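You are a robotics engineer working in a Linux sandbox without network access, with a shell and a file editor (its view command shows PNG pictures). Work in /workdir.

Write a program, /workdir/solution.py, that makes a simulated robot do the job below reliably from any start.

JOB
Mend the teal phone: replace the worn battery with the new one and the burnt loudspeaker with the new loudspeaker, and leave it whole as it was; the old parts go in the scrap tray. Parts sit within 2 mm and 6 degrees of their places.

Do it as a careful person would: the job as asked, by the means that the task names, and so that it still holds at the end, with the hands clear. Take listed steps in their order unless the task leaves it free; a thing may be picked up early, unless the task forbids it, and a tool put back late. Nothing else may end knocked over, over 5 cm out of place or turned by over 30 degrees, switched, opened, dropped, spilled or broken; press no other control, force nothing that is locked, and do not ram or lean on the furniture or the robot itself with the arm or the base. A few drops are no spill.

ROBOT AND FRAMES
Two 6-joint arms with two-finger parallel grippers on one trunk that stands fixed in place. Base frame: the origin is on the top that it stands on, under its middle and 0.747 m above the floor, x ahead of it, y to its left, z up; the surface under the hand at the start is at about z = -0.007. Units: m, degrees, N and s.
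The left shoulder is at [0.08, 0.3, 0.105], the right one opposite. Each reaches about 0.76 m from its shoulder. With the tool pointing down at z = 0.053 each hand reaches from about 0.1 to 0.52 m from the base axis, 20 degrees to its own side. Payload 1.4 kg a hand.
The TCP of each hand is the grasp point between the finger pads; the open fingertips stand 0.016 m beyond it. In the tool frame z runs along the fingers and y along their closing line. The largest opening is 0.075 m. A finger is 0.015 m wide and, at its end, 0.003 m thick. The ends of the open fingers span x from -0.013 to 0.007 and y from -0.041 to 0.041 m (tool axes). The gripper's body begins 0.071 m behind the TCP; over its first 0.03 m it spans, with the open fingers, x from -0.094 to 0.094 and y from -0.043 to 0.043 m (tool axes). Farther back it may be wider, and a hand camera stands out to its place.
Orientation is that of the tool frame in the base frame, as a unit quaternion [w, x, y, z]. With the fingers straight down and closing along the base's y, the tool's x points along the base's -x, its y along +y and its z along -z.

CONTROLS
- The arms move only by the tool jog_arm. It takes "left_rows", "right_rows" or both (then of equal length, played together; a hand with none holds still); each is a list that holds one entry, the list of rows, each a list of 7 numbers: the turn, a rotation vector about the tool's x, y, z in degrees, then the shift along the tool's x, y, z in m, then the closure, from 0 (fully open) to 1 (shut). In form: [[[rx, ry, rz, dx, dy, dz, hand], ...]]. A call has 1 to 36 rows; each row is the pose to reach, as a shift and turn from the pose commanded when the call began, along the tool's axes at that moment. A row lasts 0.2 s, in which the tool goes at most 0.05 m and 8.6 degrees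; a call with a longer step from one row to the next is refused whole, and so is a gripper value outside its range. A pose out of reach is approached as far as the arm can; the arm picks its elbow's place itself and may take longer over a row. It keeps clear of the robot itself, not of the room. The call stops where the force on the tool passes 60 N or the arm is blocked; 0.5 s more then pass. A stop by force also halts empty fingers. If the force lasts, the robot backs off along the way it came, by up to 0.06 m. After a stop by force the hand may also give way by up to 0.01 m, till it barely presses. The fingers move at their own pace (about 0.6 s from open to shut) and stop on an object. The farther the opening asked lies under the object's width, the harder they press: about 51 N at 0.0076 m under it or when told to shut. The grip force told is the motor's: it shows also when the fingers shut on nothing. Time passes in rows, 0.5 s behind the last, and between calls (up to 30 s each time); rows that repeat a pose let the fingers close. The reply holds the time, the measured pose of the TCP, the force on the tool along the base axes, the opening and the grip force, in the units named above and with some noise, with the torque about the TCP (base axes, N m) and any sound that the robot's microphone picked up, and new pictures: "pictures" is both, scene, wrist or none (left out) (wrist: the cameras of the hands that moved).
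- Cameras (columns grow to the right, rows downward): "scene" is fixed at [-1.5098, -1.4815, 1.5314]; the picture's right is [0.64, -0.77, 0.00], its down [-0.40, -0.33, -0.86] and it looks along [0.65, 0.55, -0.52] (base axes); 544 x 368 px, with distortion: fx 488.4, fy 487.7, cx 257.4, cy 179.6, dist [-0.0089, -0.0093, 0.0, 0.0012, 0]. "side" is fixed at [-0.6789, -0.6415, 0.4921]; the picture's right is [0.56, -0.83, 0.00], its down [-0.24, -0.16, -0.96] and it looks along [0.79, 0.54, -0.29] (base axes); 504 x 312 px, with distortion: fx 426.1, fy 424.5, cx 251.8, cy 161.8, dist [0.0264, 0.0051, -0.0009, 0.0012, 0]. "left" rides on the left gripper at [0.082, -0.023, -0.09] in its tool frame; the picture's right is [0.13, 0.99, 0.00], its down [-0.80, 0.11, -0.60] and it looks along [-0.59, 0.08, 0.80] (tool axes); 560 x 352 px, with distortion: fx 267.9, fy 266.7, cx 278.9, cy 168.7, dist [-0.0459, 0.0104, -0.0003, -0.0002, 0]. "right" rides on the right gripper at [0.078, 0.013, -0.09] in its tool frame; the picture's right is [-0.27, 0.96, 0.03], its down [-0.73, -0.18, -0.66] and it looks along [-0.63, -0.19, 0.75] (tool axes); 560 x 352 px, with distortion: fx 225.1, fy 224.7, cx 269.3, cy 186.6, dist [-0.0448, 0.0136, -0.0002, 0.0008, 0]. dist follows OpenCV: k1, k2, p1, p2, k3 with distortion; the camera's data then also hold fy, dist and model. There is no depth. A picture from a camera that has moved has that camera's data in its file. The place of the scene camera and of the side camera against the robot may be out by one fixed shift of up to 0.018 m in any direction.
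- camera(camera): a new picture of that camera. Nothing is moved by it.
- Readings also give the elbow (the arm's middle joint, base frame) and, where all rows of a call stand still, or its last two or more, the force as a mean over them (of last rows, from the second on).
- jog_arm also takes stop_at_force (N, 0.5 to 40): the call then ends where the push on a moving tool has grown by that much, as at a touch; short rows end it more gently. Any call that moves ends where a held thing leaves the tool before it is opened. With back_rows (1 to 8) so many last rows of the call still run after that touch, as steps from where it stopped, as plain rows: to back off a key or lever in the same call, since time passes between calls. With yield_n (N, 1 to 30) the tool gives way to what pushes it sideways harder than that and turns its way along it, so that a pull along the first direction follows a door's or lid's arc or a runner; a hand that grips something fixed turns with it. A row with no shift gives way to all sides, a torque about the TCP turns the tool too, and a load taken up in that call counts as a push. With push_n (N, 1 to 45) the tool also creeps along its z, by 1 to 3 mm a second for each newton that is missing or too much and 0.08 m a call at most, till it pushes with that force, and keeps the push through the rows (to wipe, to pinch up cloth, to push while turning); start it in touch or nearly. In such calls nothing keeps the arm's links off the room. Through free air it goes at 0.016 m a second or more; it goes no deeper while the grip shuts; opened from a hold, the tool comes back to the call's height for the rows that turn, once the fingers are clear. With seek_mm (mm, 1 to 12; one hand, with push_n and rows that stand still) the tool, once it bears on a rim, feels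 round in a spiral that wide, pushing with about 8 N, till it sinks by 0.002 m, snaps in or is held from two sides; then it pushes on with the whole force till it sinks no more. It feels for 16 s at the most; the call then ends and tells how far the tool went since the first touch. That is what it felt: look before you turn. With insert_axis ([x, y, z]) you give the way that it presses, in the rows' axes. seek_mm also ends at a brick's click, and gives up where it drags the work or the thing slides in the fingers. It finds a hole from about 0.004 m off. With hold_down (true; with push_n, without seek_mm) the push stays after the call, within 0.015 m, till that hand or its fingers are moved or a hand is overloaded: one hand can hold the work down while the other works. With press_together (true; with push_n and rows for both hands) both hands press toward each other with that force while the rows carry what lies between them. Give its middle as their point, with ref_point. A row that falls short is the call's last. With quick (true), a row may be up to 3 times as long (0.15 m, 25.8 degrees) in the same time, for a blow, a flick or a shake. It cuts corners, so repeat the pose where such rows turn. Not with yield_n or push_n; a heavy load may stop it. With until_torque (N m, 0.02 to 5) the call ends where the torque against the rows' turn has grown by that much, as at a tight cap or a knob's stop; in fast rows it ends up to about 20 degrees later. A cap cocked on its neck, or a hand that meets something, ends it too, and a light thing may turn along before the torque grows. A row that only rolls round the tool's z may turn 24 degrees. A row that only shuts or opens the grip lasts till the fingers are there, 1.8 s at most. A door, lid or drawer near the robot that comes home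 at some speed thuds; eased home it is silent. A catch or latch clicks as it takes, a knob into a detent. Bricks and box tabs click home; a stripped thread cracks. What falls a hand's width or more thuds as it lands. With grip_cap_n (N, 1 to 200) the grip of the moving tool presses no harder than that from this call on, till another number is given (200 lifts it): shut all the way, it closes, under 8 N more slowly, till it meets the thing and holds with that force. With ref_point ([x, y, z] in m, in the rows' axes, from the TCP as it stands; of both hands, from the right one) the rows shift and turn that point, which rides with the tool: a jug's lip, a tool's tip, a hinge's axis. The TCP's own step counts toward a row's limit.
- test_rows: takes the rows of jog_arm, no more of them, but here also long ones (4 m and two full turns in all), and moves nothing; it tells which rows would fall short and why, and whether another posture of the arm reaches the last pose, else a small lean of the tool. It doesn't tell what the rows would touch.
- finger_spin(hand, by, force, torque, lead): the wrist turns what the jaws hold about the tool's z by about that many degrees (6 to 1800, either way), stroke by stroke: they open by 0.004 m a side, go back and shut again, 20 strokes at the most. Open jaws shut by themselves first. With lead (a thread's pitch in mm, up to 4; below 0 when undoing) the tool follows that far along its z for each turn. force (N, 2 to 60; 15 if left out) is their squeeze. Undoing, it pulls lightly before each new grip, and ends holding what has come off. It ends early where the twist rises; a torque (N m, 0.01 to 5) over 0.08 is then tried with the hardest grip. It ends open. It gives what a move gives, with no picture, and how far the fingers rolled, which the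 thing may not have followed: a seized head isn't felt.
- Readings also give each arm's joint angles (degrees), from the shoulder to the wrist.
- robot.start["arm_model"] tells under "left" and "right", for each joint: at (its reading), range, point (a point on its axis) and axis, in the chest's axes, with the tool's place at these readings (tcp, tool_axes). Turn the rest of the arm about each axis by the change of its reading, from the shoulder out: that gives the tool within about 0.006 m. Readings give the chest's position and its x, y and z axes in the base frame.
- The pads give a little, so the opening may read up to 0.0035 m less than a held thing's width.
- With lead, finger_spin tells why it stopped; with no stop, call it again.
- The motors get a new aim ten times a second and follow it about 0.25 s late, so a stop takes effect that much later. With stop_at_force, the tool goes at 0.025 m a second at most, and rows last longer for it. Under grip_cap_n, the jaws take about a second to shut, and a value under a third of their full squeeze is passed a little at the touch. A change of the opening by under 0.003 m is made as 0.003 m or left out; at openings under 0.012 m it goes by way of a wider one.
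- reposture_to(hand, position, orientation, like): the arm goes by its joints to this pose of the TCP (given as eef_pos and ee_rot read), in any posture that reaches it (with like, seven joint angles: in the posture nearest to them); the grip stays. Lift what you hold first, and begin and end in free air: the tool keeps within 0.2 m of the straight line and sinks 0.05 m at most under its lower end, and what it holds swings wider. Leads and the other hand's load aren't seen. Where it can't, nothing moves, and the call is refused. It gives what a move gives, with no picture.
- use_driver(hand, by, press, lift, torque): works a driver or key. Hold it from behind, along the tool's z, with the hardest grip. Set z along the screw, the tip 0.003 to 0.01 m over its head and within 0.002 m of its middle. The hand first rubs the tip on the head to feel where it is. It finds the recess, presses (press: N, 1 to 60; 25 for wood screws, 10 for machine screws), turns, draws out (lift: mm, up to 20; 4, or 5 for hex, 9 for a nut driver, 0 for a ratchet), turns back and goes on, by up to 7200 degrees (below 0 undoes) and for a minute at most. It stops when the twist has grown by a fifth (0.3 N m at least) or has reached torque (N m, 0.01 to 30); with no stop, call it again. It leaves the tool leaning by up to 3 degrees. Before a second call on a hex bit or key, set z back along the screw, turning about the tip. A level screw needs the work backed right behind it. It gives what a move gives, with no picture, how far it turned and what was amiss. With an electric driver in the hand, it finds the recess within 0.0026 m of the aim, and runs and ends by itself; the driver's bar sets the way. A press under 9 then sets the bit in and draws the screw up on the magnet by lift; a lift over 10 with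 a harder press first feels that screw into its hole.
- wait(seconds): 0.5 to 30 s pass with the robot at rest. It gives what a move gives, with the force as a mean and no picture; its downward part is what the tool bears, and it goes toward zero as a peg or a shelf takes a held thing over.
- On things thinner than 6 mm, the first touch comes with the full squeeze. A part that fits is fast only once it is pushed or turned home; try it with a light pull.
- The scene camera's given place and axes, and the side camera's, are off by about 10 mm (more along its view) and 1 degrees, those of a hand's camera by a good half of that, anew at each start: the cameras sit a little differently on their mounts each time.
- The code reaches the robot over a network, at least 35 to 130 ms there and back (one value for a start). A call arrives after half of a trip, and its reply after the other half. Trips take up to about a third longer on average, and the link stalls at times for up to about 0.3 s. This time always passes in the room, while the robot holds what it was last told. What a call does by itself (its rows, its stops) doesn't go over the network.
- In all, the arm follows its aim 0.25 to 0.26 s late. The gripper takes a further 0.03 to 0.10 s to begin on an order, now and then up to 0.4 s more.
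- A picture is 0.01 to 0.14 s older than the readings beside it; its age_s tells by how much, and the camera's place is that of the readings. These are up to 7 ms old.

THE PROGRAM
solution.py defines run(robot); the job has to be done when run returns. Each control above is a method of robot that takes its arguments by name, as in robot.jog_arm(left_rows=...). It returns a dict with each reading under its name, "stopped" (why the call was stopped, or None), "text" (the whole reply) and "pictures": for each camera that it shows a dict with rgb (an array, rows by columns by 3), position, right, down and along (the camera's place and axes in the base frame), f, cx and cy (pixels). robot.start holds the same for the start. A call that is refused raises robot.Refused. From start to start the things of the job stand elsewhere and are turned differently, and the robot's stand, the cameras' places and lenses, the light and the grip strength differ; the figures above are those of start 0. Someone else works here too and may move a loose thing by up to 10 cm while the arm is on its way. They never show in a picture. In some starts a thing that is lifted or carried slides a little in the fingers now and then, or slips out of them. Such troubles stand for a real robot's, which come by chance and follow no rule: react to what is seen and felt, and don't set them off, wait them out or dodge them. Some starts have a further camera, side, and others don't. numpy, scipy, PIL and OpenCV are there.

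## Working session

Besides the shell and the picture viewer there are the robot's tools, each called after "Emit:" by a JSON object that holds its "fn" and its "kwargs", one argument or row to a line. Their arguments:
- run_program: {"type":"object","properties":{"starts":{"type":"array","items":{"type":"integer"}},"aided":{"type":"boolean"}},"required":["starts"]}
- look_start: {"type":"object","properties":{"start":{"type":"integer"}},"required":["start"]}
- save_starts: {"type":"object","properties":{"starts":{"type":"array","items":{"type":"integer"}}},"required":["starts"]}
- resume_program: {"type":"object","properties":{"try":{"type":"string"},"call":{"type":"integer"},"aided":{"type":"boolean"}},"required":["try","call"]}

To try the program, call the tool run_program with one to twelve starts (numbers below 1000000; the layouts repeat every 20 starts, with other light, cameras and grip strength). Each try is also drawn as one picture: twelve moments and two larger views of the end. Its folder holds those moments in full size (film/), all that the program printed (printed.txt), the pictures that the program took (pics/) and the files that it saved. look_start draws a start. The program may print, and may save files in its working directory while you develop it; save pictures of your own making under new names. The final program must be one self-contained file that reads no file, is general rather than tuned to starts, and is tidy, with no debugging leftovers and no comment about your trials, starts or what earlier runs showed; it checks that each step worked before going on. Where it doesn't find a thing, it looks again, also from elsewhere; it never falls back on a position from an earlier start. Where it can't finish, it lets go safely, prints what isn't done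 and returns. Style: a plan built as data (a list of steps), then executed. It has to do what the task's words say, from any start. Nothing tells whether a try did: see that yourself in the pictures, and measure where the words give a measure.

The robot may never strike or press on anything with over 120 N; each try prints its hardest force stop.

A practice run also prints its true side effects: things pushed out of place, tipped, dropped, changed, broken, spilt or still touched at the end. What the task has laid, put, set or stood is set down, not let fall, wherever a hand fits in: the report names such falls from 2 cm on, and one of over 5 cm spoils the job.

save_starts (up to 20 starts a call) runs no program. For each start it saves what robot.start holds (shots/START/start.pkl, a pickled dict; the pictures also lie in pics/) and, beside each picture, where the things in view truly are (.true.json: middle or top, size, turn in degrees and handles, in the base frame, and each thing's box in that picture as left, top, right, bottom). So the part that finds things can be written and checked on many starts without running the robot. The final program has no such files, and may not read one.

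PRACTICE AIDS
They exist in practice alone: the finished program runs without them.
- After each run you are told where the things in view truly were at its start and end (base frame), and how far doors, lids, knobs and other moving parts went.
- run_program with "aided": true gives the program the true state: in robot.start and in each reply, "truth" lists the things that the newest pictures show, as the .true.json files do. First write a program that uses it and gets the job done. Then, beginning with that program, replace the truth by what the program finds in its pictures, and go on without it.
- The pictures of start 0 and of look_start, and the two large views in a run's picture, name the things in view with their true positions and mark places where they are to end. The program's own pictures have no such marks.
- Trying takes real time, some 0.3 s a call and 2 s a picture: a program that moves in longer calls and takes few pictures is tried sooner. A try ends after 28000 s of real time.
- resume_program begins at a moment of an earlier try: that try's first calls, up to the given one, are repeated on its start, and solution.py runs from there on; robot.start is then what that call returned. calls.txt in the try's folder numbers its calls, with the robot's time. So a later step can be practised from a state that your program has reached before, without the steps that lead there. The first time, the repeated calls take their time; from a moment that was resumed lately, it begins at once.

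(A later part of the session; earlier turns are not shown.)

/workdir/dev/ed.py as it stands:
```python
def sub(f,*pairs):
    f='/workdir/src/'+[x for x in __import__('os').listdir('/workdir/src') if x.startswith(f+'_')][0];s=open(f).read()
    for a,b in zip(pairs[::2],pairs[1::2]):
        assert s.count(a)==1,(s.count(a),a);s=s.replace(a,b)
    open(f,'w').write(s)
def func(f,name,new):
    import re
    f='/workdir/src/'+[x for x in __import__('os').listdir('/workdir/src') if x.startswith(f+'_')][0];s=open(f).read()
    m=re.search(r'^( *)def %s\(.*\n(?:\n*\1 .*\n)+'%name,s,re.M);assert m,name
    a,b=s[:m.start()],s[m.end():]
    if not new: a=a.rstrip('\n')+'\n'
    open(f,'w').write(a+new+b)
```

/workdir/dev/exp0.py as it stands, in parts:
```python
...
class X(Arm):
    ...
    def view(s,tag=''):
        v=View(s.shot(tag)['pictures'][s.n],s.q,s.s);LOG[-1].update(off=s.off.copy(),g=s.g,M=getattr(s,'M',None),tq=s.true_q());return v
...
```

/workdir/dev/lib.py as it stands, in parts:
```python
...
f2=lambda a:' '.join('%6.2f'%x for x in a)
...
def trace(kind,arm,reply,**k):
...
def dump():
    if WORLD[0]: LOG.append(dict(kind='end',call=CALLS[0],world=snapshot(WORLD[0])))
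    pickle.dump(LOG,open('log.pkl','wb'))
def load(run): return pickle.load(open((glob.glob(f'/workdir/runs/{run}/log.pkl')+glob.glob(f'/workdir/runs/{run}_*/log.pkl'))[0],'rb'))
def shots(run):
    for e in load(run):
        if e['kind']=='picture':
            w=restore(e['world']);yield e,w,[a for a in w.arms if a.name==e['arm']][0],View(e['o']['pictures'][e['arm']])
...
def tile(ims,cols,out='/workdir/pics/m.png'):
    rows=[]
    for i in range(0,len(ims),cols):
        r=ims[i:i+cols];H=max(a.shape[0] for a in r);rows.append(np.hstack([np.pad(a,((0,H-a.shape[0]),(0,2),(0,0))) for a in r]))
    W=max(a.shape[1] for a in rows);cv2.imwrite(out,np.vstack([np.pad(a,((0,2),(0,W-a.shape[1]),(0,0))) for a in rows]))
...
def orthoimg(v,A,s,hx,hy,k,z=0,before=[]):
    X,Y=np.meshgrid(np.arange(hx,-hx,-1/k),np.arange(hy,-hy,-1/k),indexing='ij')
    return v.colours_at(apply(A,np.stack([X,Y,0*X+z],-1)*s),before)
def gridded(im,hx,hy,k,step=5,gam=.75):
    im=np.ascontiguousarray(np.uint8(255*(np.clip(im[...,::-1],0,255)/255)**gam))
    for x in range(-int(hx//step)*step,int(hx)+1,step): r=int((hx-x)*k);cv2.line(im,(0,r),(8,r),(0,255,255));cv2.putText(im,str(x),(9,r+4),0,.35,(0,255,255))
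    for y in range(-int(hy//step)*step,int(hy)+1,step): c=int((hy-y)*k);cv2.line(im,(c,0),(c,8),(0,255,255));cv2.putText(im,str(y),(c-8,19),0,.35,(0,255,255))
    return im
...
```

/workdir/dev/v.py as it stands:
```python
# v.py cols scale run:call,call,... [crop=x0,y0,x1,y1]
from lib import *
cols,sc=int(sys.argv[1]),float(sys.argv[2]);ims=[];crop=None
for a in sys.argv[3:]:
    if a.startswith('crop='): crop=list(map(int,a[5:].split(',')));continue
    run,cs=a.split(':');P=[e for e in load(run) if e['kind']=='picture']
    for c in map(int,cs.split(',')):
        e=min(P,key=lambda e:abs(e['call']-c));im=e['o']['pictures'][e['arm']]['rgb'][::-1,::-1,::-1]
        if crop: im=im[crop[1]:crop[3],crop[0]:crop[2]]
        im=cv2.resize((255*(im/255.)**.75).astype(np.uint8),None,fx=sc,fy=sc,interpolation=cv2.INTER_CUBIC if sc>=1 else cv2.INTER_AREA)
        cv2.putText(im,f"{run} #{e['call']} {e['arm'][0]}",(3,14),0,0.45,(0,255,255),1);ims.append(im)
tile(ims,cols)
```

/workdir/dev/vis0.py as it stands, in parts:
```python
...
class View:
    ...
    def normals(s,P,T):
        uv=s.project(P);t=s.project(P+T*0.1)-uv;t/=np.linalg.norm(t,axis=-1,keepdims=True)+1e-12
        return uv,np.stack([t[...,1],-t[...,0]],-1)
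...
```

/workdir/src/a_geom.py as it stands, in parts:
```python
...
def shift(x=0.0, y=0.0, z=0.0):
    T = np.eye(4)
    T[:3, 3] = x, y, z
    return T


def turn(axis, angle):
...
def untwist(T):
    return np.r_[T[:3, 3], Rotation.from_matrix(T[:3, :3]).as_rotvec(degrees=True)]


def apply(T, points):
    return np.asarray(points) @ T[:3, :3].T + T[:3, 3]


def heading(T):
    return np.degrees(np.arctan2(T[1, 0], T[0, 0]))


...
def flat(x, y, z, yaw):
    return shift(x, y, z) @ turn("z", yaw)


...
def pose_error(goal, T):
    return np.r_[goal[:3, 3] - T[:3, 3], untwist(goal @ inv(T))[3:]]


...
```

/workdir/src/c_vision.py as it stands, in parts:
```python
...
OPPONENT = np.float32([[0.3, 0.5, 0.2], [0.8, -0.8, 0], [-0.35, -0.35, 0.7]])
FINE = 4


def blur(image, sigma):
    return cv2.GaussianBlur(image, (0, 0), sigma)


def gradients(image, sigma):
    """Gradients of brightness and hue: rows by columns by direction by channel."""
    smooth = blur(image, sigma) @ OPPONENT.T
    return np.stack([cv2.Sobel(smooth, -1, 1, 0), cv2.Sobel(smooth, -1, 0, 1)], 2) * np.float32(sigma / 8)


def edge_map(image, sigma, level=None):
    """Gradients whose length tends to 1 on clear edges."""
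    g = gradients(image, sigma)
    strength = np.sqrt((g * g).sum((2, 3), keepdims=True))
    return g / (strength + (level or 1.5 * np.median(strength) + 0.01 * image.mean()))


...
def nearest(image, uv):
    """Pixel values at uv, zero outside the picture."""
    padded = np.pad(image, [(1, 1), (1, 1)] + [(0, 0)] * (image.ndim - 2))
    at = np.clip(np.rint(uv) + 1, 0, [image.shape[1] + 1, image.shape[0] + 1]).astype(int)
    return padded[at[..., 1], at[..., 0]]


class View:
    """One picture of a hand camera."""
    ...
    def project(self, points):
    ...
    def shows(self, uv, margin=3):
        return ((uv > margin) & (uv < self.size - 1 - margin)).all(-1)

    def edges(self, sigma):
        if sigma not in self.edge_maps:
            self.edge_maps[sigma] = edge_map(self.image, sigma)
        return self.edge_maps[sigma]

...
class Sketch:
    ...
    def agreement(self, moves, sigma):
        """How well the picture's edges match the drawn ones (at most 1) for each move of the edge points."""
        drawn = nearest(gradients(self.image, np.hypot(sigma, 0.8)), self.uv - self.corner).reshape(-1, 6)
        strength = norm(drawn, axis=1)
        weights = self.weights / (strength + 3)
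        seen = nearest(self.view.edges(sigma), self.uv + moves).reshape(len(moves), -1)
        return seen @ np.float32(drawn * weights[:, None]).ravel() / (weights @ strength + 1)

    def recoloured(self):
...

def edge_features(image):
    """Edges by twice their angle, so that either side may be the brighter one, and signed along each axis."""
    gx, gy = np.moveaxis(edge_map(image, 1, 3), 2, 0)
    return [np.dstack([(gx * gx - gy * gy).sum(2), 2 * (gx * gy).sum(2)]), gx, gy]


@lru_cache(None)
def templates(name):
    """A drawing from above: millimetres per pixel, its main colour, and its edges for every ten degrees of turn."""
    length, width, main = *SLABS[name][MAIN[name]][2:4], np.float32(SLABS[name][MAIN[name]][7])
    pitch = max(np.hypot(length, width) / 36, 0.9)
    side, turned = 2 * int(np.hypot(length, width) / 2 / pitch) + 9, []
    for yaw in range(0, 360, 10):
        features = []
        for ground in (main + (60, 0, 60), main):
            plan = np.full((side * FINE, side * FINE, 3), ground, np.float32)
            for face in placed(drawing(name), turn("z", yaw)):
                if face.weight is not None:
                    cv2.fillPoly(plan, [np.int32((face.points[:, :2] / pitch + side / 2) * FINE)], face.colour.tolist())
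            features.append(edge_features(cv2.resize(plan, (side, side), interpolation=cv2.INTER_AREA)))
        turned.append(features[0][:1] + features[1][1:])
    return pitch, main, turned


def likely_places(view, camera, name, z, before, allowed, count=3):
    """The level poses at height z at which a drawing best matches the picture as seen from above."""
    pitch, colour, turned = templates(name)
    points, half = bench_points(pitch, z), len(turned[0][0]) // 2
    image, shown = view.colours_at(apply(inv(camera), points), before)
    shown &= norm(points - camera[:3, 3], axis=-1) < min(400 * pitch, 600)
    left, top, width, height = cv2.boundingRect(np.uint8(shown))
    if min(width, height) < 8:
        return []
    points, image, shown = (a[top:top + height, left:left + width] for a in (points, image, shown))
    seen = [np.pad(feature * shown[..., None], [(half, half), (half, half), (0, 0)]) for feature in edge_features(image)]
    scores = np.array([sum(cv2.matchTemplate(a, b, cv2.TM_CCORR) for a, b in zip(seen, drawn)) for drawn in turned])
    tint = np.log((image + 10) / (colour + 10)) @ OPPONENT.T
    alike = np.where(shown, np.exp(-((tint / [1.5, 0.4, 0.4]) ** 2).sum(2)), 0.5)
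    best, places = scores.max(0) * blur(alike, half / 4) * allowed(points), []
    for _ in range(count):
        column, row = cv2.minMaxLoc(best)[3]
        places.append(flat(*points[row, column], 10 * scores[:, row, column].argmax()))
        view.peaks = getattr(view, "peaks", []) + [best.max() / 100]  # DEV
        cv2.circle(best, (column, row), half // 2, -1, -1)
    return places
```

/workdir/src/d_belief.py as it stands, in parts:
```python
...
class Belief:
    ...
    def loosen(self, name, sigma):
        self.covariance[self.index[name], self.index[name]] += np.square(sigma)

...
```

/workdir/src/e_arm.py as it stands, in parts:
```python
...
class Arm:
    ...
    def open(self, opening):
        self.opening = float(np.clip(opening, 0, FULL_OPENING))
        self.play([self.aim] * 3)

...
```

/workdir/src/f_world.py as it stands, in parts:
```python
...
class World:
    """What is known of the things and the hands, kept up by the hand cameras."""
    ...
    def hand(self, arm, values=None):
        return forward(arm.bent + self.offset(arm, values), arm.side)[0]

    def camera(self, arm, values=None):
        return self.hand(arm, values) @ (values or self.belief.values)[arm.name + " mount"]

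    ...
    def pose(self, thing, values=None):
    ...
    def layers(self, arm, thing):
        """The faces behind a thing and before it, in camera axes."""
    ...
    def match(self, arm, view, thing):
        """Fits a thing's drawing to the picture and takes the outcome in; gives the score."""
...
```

View /workdir/pics/m.png

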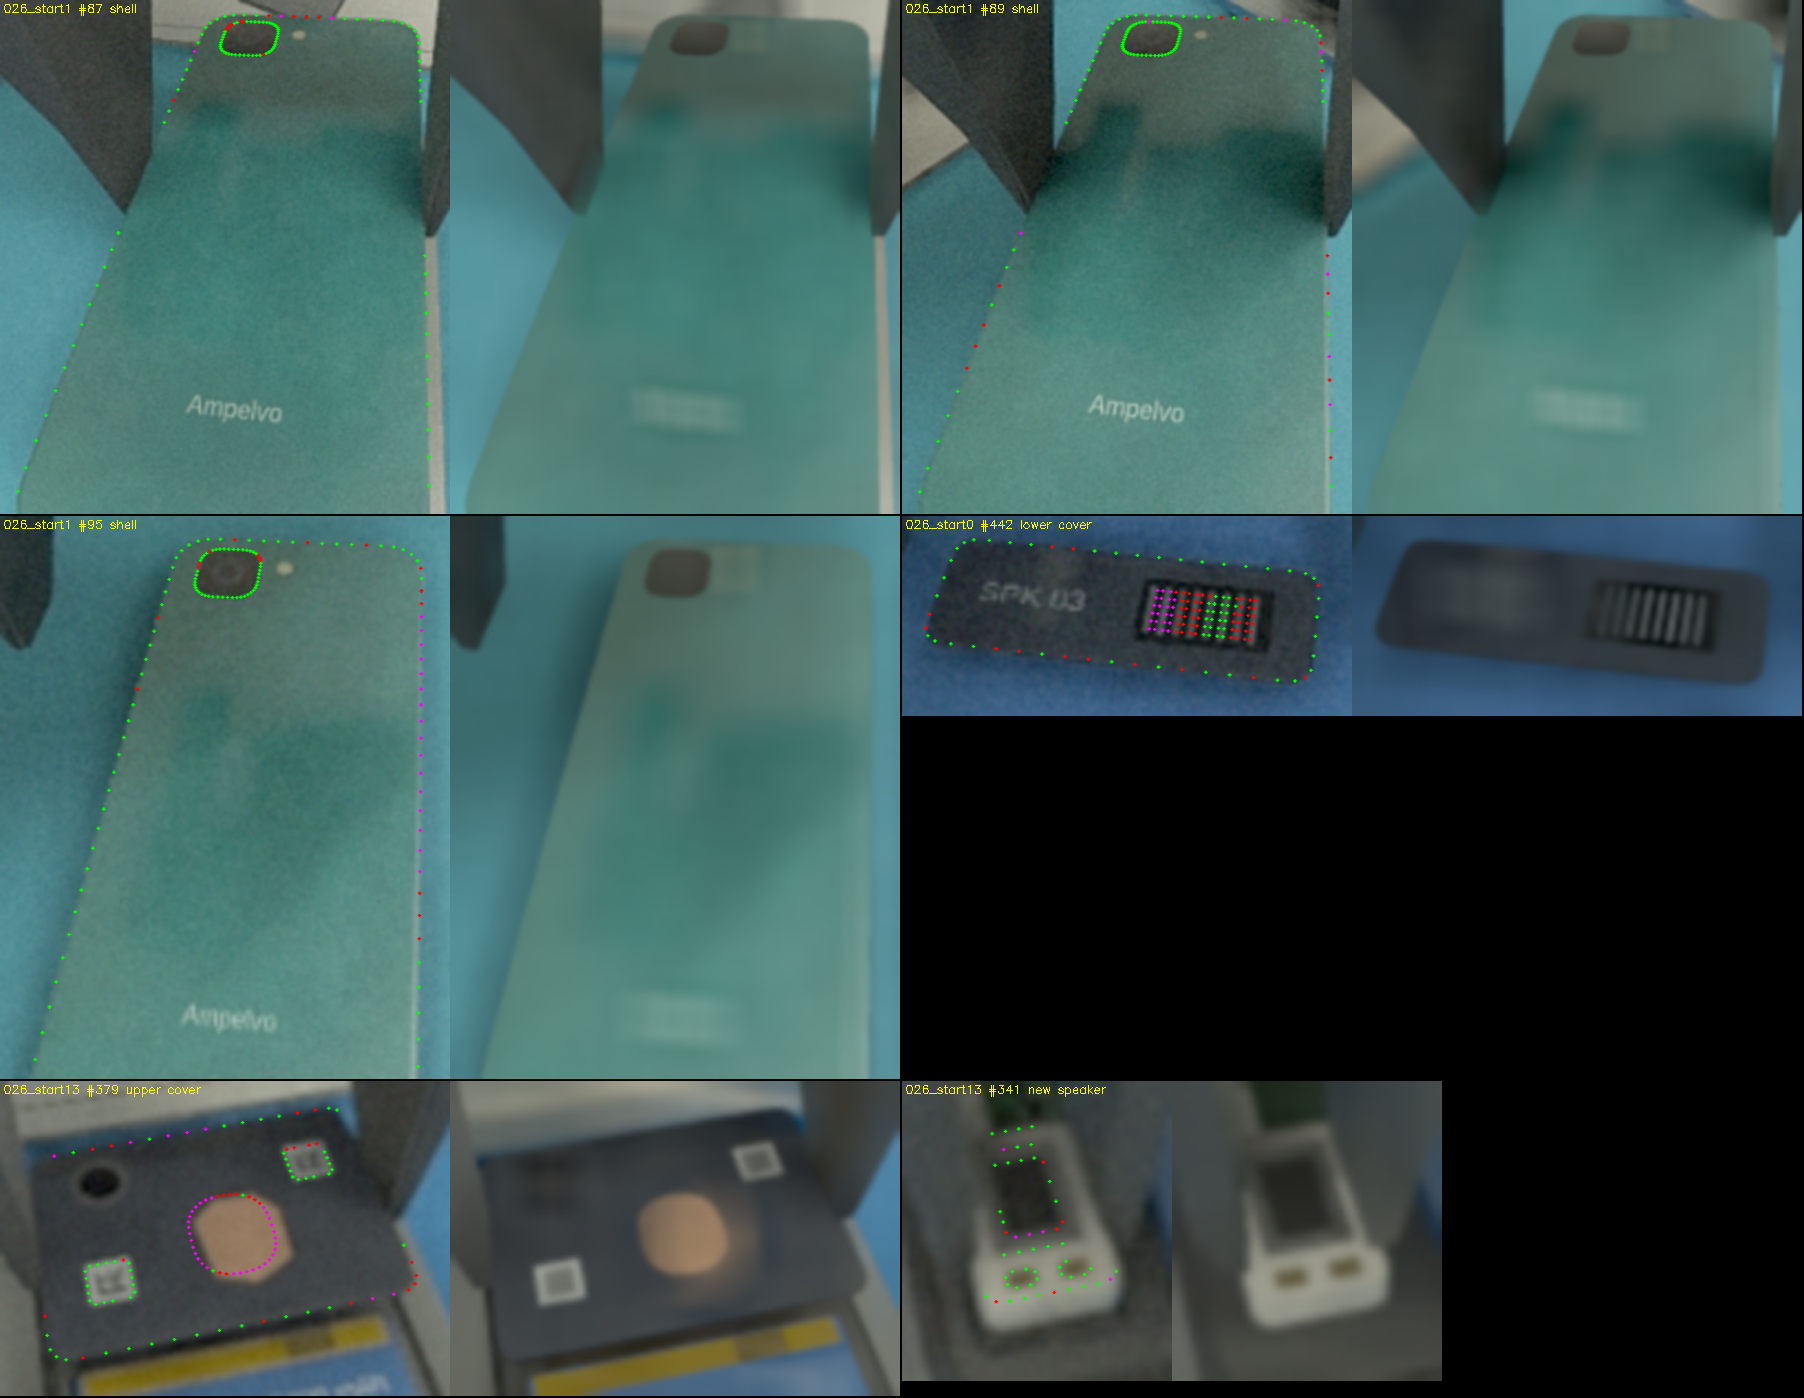

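```bash
cd /workdir/dev; python3 - <<'E'
from ed import *
sub('c','''    def edges(self, sigma):
        if sigma not in self.edge_maps:
            self.edge_maps[sigma] = edge_map(self.image, sigma)
''','''    def edges(self, sigma):
        if sigma not in self.edge_maps:
            self.edge_maps[sigma] = np.dstack(edge_features(self.image, sigma))
''','''def edge_map(image, sigma, level=None):
    """Gradients whose length tends to 1 on clear edges."""
    g = gradients(image, sigma)
    strength = np.sqrt((g * g).sum((2, 3), keepdims=True))
    return g / (strength + (level or 1.5 * np.median(strength) + 0.01 * image.mean()))
''','''def edge_features(image, sigma, level=None):
    """Edges, of length 1 where clear: by twice their angle, whichever side is brighter, and signed along each axis."""
    g = gradients(image, sigma)
    strength = np.sqrt((g * g).sum((2, 3), keepdims=True)) + 1e-6
    full = strength + (level or 1.5 * np.median(strength) + 0.01 * image.mean())
    gx, gy = np.moveaxis(g / full, 2, 0)
    return [np.dstack([(gx * gx - gy * gy).sum(2), 2 * (gx * gy).sum(2)]) * (full / strength)[..., 0], gx, gy]
''','''        weights = self.weights / (strength + 3)
        seen = nearest(self.view.edges(sigma), self.uv + moves).reshape(len(moves), -1)
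        return seen @ np.float32(drawn * weights[:, None]).ravel() / (weights @ strength + 1)
''','''        (nx, ny), weights = self.normals.T, self.weights / (strength + 3)
        drawn = np.c_[MIX[0] * strength * (nx * nx - ny * ny), MIX[0] * strength * 2 * nx * ny, (1 - MIX[0]) * drawn]
        seen = nearest(self.view.edges(sigma), self.uv + moves).reshape(len(moves), -1)
        return seen @ np.float32(drawn * weights[:, None]).ravel() / (weights @ strength + 1)
''','FINE = 4','FINE = 4\nMIX = [0.5]','edge_features(cv2.resize(plan, (side, side), interpolation=cv2.INTER_AREA))','edge_features(cv2.resize(plan, (side, side), interpolation=cv2.INTER_AREA), 1, 3)','for feature in edge_features(image)]','for feature in edge_features(image, 1, 3)]',
'''def edge_features(image):
    """Edges by twice their angle, so that either side may be the brighter one, and signed along each axis."""
    gx, gy = np.moveaxis(edge_map(image, 1, 3), 2, 0)
    return [np.dstack([(gx * gx - gy * gy).sum(2), 2 * (gx * gy).sum(2)]), gx, gy]


''','')
E
cat >> lib.py <<'E'
def tracked(run):
    import re
    T={};c=None
    for l in open(f'/workdir/runs/{run}/trace.txt'):
        if m:=re.match(r' *#(\d+) picture',l): c=int(m[1]);T[c]=[]
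        if m:=re.match(r' *fit ([a-z ]+?) +-?\d',l): T[c].append(m[1])
    for e,w,a,v in shots(run):
        t=T.get(e['call'],[])
        if t and len(t)<6 and 'fingers' not in t and all(x in w.belief.values for x in t): yield e,w,a,v,list(dict.fromkeys(t))
E
cat > sc.py <<'E'
from lib import *
from multiprocessing import Pool
QUIET[0]=True;cv2.setNumThreads(1)
def job(run):
    R=[];rng=np.random.default_rng(0)
    for i,(e,w,a,v,ts) in enumerate(tracked(run)):
        for t in ts:
            if t=='phone' and i%3: continue
            b=w.belief;kind=t+('/h' if t in w.held.values() else '')
            for wrong in(0,1):
                w.belief=copy.deepcopy(b)
                if wrong:
                    an=rng.uniform(0,6.3);d=rng.uniform(12,50);w.belief.values[t]=w.belief.values[t]@flat(d*np.cos(an),d*np.sin(an),0,rng.choice([0,0,30,180]));w.belief.loosen(t,[3,3,1,1,1,3])
                w.match(a,v,t);sk,off,sure,res=v.last;s=[]
                for m in(0,1): MIX[0]=m;s.append(sk.agreement((off-res)[None,:,None]*sk.normals,1.)[0])
                MIX[0]=.5;s.append((sure*(abs(res)<.6)).sum()/(sk.weights.sum()+1))
                if not wrong: P=w.pose(t)
                elif norm(pose_error(P,w.pose(t)))<4 or sk.share<(.03 if t=='phone' else .35): continue
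                R.append((kind,wrong,*s,run,e['call']))
            w.belief=b
    return R
R=sum(Pool(2).map(job,[os.path.basename(d) for a in sys.argv[1:] for d in glob.glob(f'/workdir/runs/{a}*')]),[]);pickle.dump(R,open('/tmp/sc.pkl','wb'))
for k in sorted({r[0] for r in R}):
    A=np.array([r[2:5] for r in R if r[0]==k and not r[1]]);B=np.array([r[2:5] for r in R if r[0]==k and r[1]]+[(0,0,0)])
    f=lambda X:np.c_[X,X[:,:2].mean(1),X.mean(1)]
    print('%-16s%3d true min'%(k,len(A)),f(A).min(0),'med',np.median(f(A),0),'| %3d wrong max'%len(B),f(B).max(0))
E
export OMP_NUM_THREADS=1 OPENBLAS_NUM_THREADS=1; time python3 sc.py 026
```

```text
burnt speaker     2 true min [0.74 0.64 0.64 0.69 0.67] med [0.74 0.65 0.65 0.7  0.68] |   3 wrong max [0.57 0.52 0.52 0.54 0.53]
burnt speaker/h   2 true min [0.41 0.37 0.24 0.4  0.37] med [0.42 0.41 0.27 0.42 0.37] |   3 wrong max [0.27 0.41 0.23 0.34 0.31]
lower cover       5 true min [0.42 0.64 0.55 0.54 0.54] med [0.68 0.64 0.58 0.66 0.64] |   6 wrong max [0.2  0.17 0.11 0.17 0.14]
lower cover/h     4 true min [0.48 0.48 0.55 0.53 0.54] med [0.58 0.61 0.66 0.59 0.61] |   5 wrong max [0.33 0.24 0.25 0.29 0.25]
new battery      19 true min [0.67 0.71 0.62 0.71 0.7 ] med [0.74 0.76 0.68 0.74 0.72] |  20 wrong max [0.49 0.57 0.48 0.53 0.51]
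new battery/h    27 true min [0.48 0.66 0.56 0.57 0.57] med [0.72 0.74 0.74 0.73 0.73] |  28 wrong max [0.47 0.51 0.55 0.47 0.49]
new speaker      16 true min [0.44 0.47 0.56 0.46 0.49] med [0.77 0.7  0.8  0.73 0.74] |  15 wrong max [0.3  0.19 0.3  0.24 0.26]
new speaker/h    37 true min [0.42 0.46 0.4  0.46 0.45] med [0.69 0.57 0.66 0.64 0.64] |  34 wrong max [0.76 0.67 0.69 0.69 0.69]
phone            53 true min [0.3  0.4  0.27 0.35 0.32] med [0.67 0.74 0.7  0.71 0.71] |  48 wrong max [0.7  0.79 0.86 0.73 0.72]
shell             3 true min [0.15 0.72 0.58 0.44 0.48] med [0.46 0.75 0.67 0.6  0.64] |   4 wrong max [0.07 0.1  0.08 0.07 0.07]
shell/h           6 true min [-0.03  0.71  0.51  0.34  0.44] med [0.48 0.73 0.68 0.61 0.62] |   7 wrong max [0.09 0.19 0.19 0.12 0.15]
upper cover      13 true min [0.64 0.71 0.6  0.68 0.68] med [0.77 0.75 0.67 0.75 0.71] |  14 wrong max [0.81 0.76 0.68 0.78 0.75]
upper cover/h    17 true min [0.5  0.68 0.58 0.59 0.59] med [0.75 0.73 0.76 0.74 0.75] |  18 wrong max [0.33 0.32 0.34 0.32 0.32]
worn battery      2 true min [0.81 0.84 0.87 0.83 0.84] med [0.84 0.85 0.88 0.84 0.85] |   3 wrong max [0.53 0.68 0.71 0.61 0.64]
worn battery/h    2 true min [0.66 0.65 0.61 0.65 0.64] med [0.69 0.69 0.62 0.69 0.67] |   3 wrong max [0.18 0.14 0.18 0.16 0.16]
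real	0m43.557s
user	1m17.432s
sys	0m2.416s
```

```bash
cd /workdir/dev; python3 - <<'E'
import pickle
R=pickle.load(open('/tmp/sc.pkl','rb'))
for r in sorted([r for r in R if not r[1]],key=lambda r:sum(r[2:5]))[:9]: print(r[0],['%.2f'%x for x in r[2:5]],r[5:])
E
cat > mos.py <<'E'
# mos.py runs...  -> /tmp/mos.pkl : fitted views of each thing
from lib import *
from multiprocessing import Pool
QUIET[0]=True;cv2.setNumThreads(1)
def job(run):
    R=[]
    for e,w,a,v,ts in tracked(run):
        for t in ts:
            s=w.match(a,v,t);be,bf=w.layers(a,t)
            R.append(dict(run=run,call=e['call'],arm=a.name,thing=t,score=s,pic=e['o']['pictures'][a.name],A=inv(w.camera(a))@w.pose(t),size=w.size,seated=tuple(w.seated),before=bf,behind=be,held=w.held.get(a.name)))
    return R
R=sum(Pool(2).map(job,[os.path.basename(d) for a in sys.argv[1:] for d in glob.glob(f'/workdir/runs/{a}*')]),[]);pickle.dump(R,open('/tmp/mos.pkl','wb'))
E
cat > mos2.py <<'E'
from lib import *
R=pickle.load(open('/tmp/mos.pkl','rb'))
def mosaic(sel,hx,hy,k,z=0,c=(0,0),step=5):
    S=W=0
    for r in R:
        if sel(r) and r['score']>.4:
            v=View(r['pic']);im,ok=orthoimg(v,r['A']@shift(c[0]*r['size'],c[1]*r['size']),r['size'],hx,hy,k,z,r['before']);w=ok[...,None]*(v.focal[0]/r['A'][2,3])**4;S=S+im*w;W=W+w
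    if np.isscalar(W): return np.zeros((9,9,3),np.uint8)
    im=np.float32(S/(W+1e-9));im=im+1.2*(im-blur(im,.6*k));return gridded(im,hx,hy,k,step)
if __name__=='__main__':
    ims=[]
    for run in sys.argv[1:]:
        for t,hx,hy,k in(('upper cover',23,31,9),('lower cover',14,31,9),('new speaker',10,14,14),('new battery',35,28,6)):
            ims.append(mosaic(lambda r:r['run']==run and r['thing']==t,hx,hy,k))
    tile(ims,4)
E
export OMP_NUM_THREADS=1 OPENBLAS_NUM_THREADS=1; python3 mos.py 026 && python3 mos2.py 026_start0 026_start13
```

```text
phone ['0.30', '0.40', '0.27'] ('026_start13', 265)
burnt speaker/h ['0.43', '0.37', '0.30'] ('026_start13', 200)
burnt speaker/h ['0.41', '0.45', '0.24'] ('026_start0', 211)
shell/h ['-0.03', '0.71', '0.63'] ('026_start1', 89)
new speaker/h ['0.48', '0.49', '0.40'] ('026_start0', 348)
new speaker/h ['0.46', '0.50', '0.42'] ('026_start0', 330)
new speaker/h ['0.46', '0.46', '0.51'] ('026_start0', 339)
shell ['0.15', '0.72', '0.58'] ('026_start1', 95)
new speaker ['0.44', '0.47', '0.56'] ('026_start13', 276)
```

View /workdir/pics/m.png

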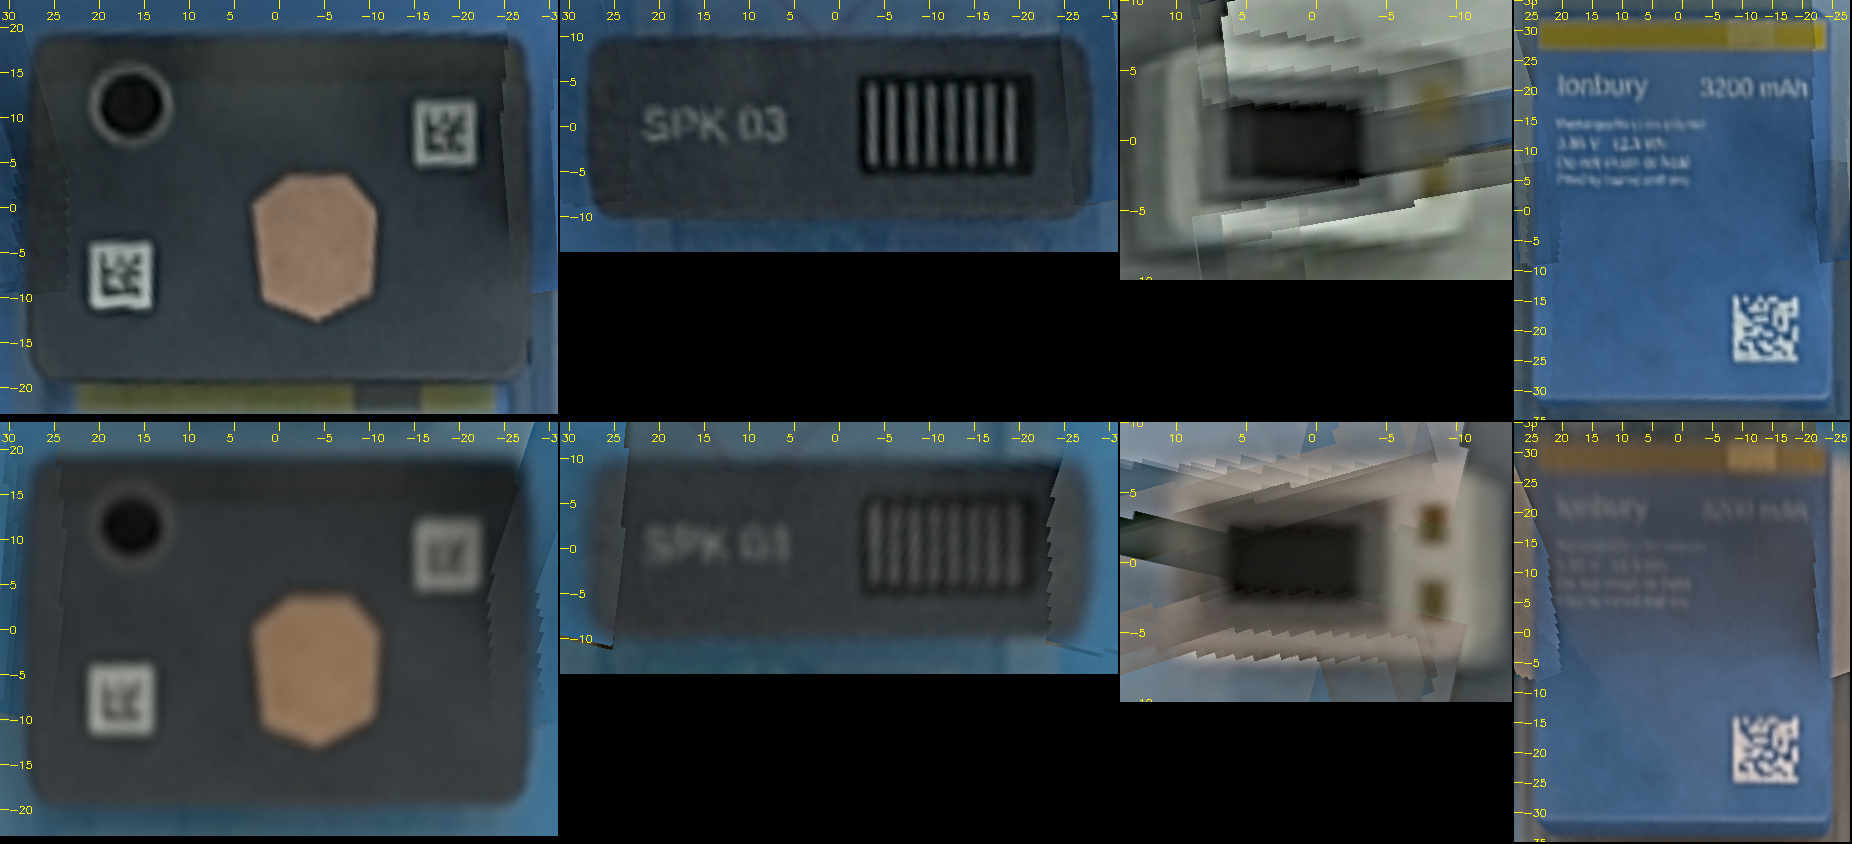

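```bash
cd /workdir/dev; python3 - <<'E'
from mos2 import *
ims=[mosaic(lambda r:r['thing']=='phone' and 'shell' in r['seated'],69,35,6,step=10),mosaic(lambda r:r['thing']=='phone' and r['run']=='026_start0',86,52,5,-33.9,step=10)]
for run in('026_start0','026_start13'): ims.append(mosaic(lambda r:r['run']==run and r['thing']=='phone' and not set(r['seated'])-{'burnt speaker'},69,35,6.3,-6.2,step=10))
tile(ims,4)
E
```

```text
(no output)
```

View /workdir/pics/m.png

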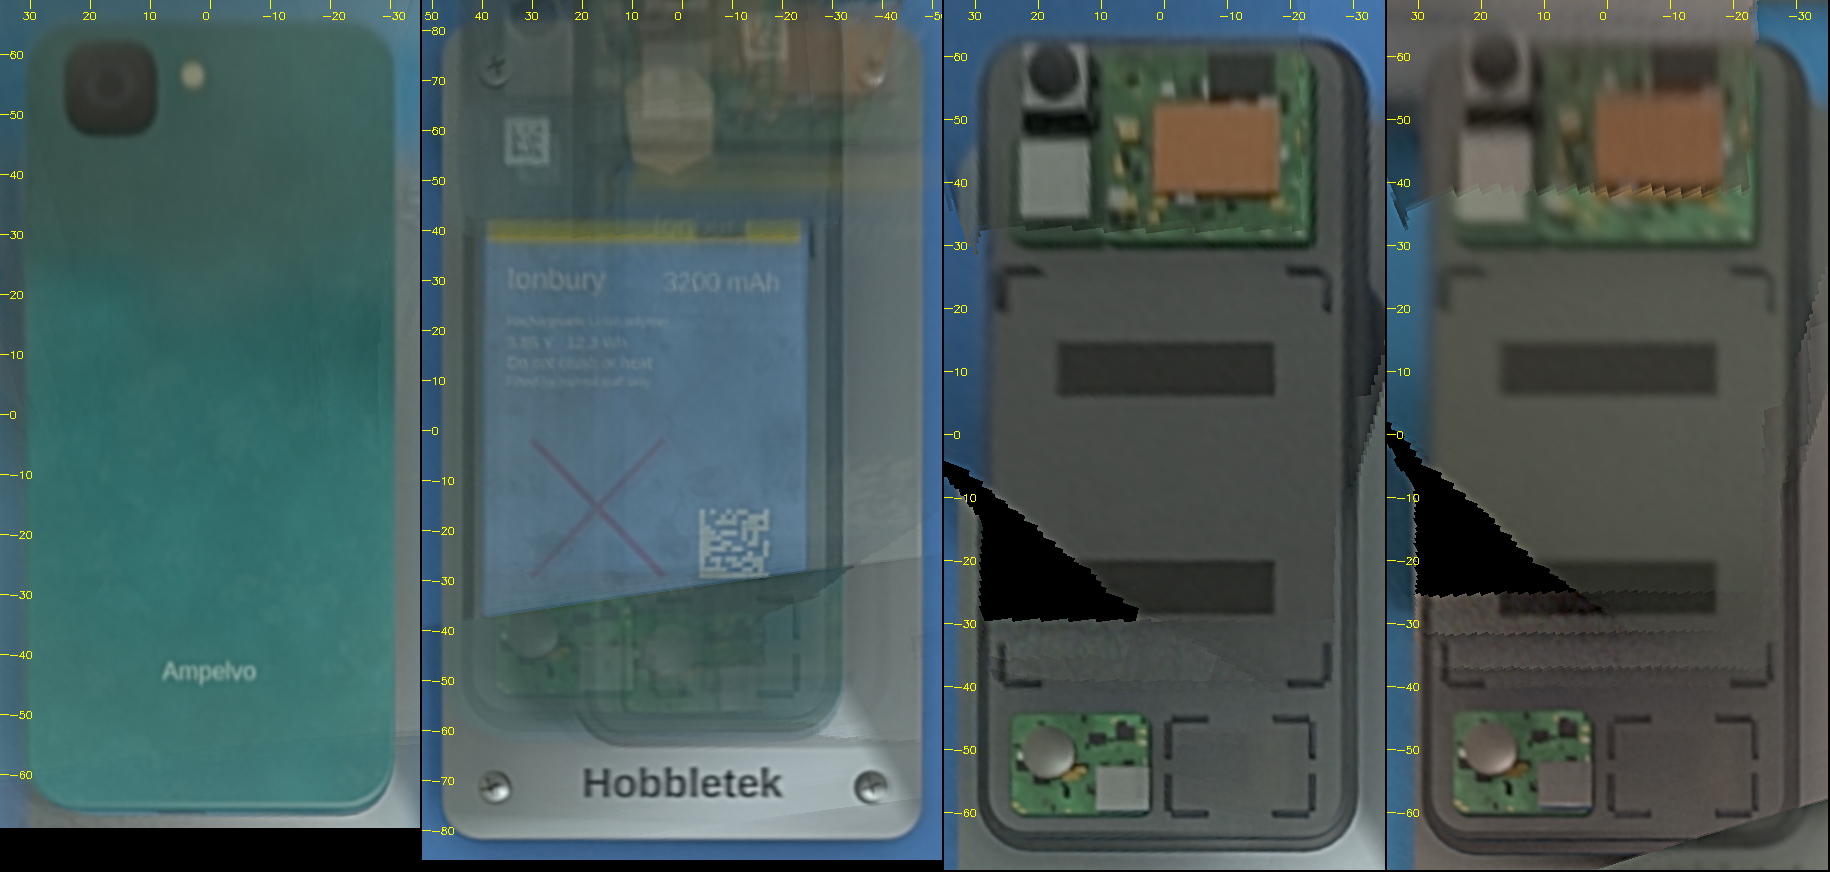

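```bash
cd /workdir/dev; python3 - <<'E'
from lib import *
class Rb: pass
out=[]
for f in sorted(glob.glob('/workdir/shots/*/start.pkl')):
    r=Rb();r.start=pickle.load(open(f,'rb'));w=World(r)
    for a in w.arms:
        v=View(r.start['pictures'][a.name]);M=inv(w.belief.values[a.name+' mount']);x=np.arange(-140,0,1.)
        lim=lambda y,z:x[v.shows(v.project(apply(M,np.c_[x,0*x+y,0*x+z])))][0]
        out.append((lim(0,5),min(lim(45,-30),lim(-45,-30)),max(lim(45,-30),lim(-45,-30)),*inv(M)[:3,3],v.focal[0]))
print(np.percentile(out,[0,10,50,90,100],axis=0))
E
```

```text
[[-140.   -140.    -82.    -85.76  -20.32  103.66  205.4 ]
 [ -85.    -97.3   -76.3   -83.63  -17.22  104.38  216.93]
 [ -74.5   -80.    -64.    -79.79    0.53  106.46  242.6 ]
 [ -64.    -67.7   -48.    -74.88   19.32  109.09  264.37]
 [ -56.    -55.    -42.    -72.79   21.2   110.23  313.5 ]]
```

```bash
cd /workdir/dev; cat > h.py <<'E'
from lib import *
QUIET[0]=True;run,c0,c1=sys.argv[1],int(sys.argv[2]),int(sys.argv[3])
for e,w,a,v,ts in tracked(run):
    if c0<=e['call']<=c1:
        s=[w.match(a,v,t) for t in ts];p=w.held.get(a.name)
        print(e['call'],a.name[0],f2(s),'hand',f2(untwist(inv(w.pose(ts[0]))@w.hand(a))[:3]),'| in hand',f2(untwist(w.belief.values[p]@turn('z',-90*round(heading(w.belief.values[p])/90)))) if p else '')
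E
python3 h.py 026_start13 305 358; python3 v.py 5 3 crop=200,150,320,290 026_start13:318,327,331,341,343,347,349,351,355,357
```

```text
305 r   0.72   0.52 hand -50.76 -10.32  17.93 | in hand  -0.88  -0.12   3.11   0.02   1.87   0.09
312 r   0.68   0.55 hand -50.25  -9.91   2.63 | in hand  -0.81  -0.11   3.08   0.04   1.94   0.15
318 r   0.69   0.55 hand -50.35  -9.69  -2.04 | in hand  -0.83  -0.11   3.12   0.06   1.87   0.20
320 r   0.69   0.58 hand -49.67  -8.85  -2.80 | in hand  -0.88  -0.10   3.16   0.06   1.76   0.24
322 r   0.69   0.64 hand -50.28  -9.58  -5.04 | in hand  -0.98  -0.09   3.23   0.09   1.68   0.22
324 r   0.69   0.64 hand -50.33  -9.62  -5.18 | in hand  -1.09  -0.09   3.32   0.10   1.56   0.23
326 r   0.69   0.65 hand -50.41  -9.74  -5.21 | in hand  -1.15  -0.09   3.38   0.11   1.51   0.24
328 r   0.68   0.68 hand -50.33  -9.65  -5.35 | in hand  -1.19  -0.08   3.46   0.12   1.43   0.24
330 r   0.69   0.67 hand -50.34  -9.66  -5.37 | in hand  -1.23  -0.08   3.51   0.12   1.40   0.25
332 r   0.68   0.69 hand -50.29  -9.59  -5.46 | in hand  -1.27  -0.07   3.57   0.14   1.39   0.25
334 r   0.69   0.69 hand -50.30  -9.62  -5.74 | in hand  -1.31  -0.07   3.65   0.15   1.36   0.24
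336 r   0.69   0.54 hand -51.68 -10.99   3.21 | in hand  -1.28  -0.06   3.67   0.18   1.52   0.25
338 r   0.68   0.54 hand -50.86 -10.16   1.19 | in hand  -1.21  -0.05   3.69   0.20   1.70   0.27
341 r   0.69   0.57 hand -50.23  -9.65  -3.21 | in hand  -1.21  -0.05   3.69   0.20   1.70   0.30
343 r   0.69   0.62 hand -50.11  -9.47  -4.69 | in hand  -1.27  -0.04   3.73   0.22   1.68   0.32
345 r   0.69   0.63 hand -50.27  -9.63  -4.90 | in hand  -1.36  -0.03   3.78   0.26   1.65   0.33
347 r   0.68   0.64 hand -50.31  -9.68  -5.16 | in hand  -1.44  -0.03   3.83   0.26   1.57   0.35
349 r   0.68   0.67 hand -50.24  -9.69  -5.35 | in hand  -1.48  -0.02   3.85   0.27   1.63   0.35
351 r   0.68   0.67 hand -50.29  -9.72  -5.25 | in hand  -1.51  -0.01   3.90   0.30   1.63   0.38
353 r   0.69   0.65 hand -50.25  -9.68  -5.37 | in hand  -1.52  -0.00   3.93   0.31   1.58   0.40
355 r   0.68   0.67 hand -50.26  -9.68  -5.38 | in hand  -1.55   0.00   3.99   0.32   1.56   0.41
357 r   0.69   0.65 hand -50.05  -9.47  -5.26 | in hand  -1.58   0.01   4.04   0.34   1.54   0.43
```

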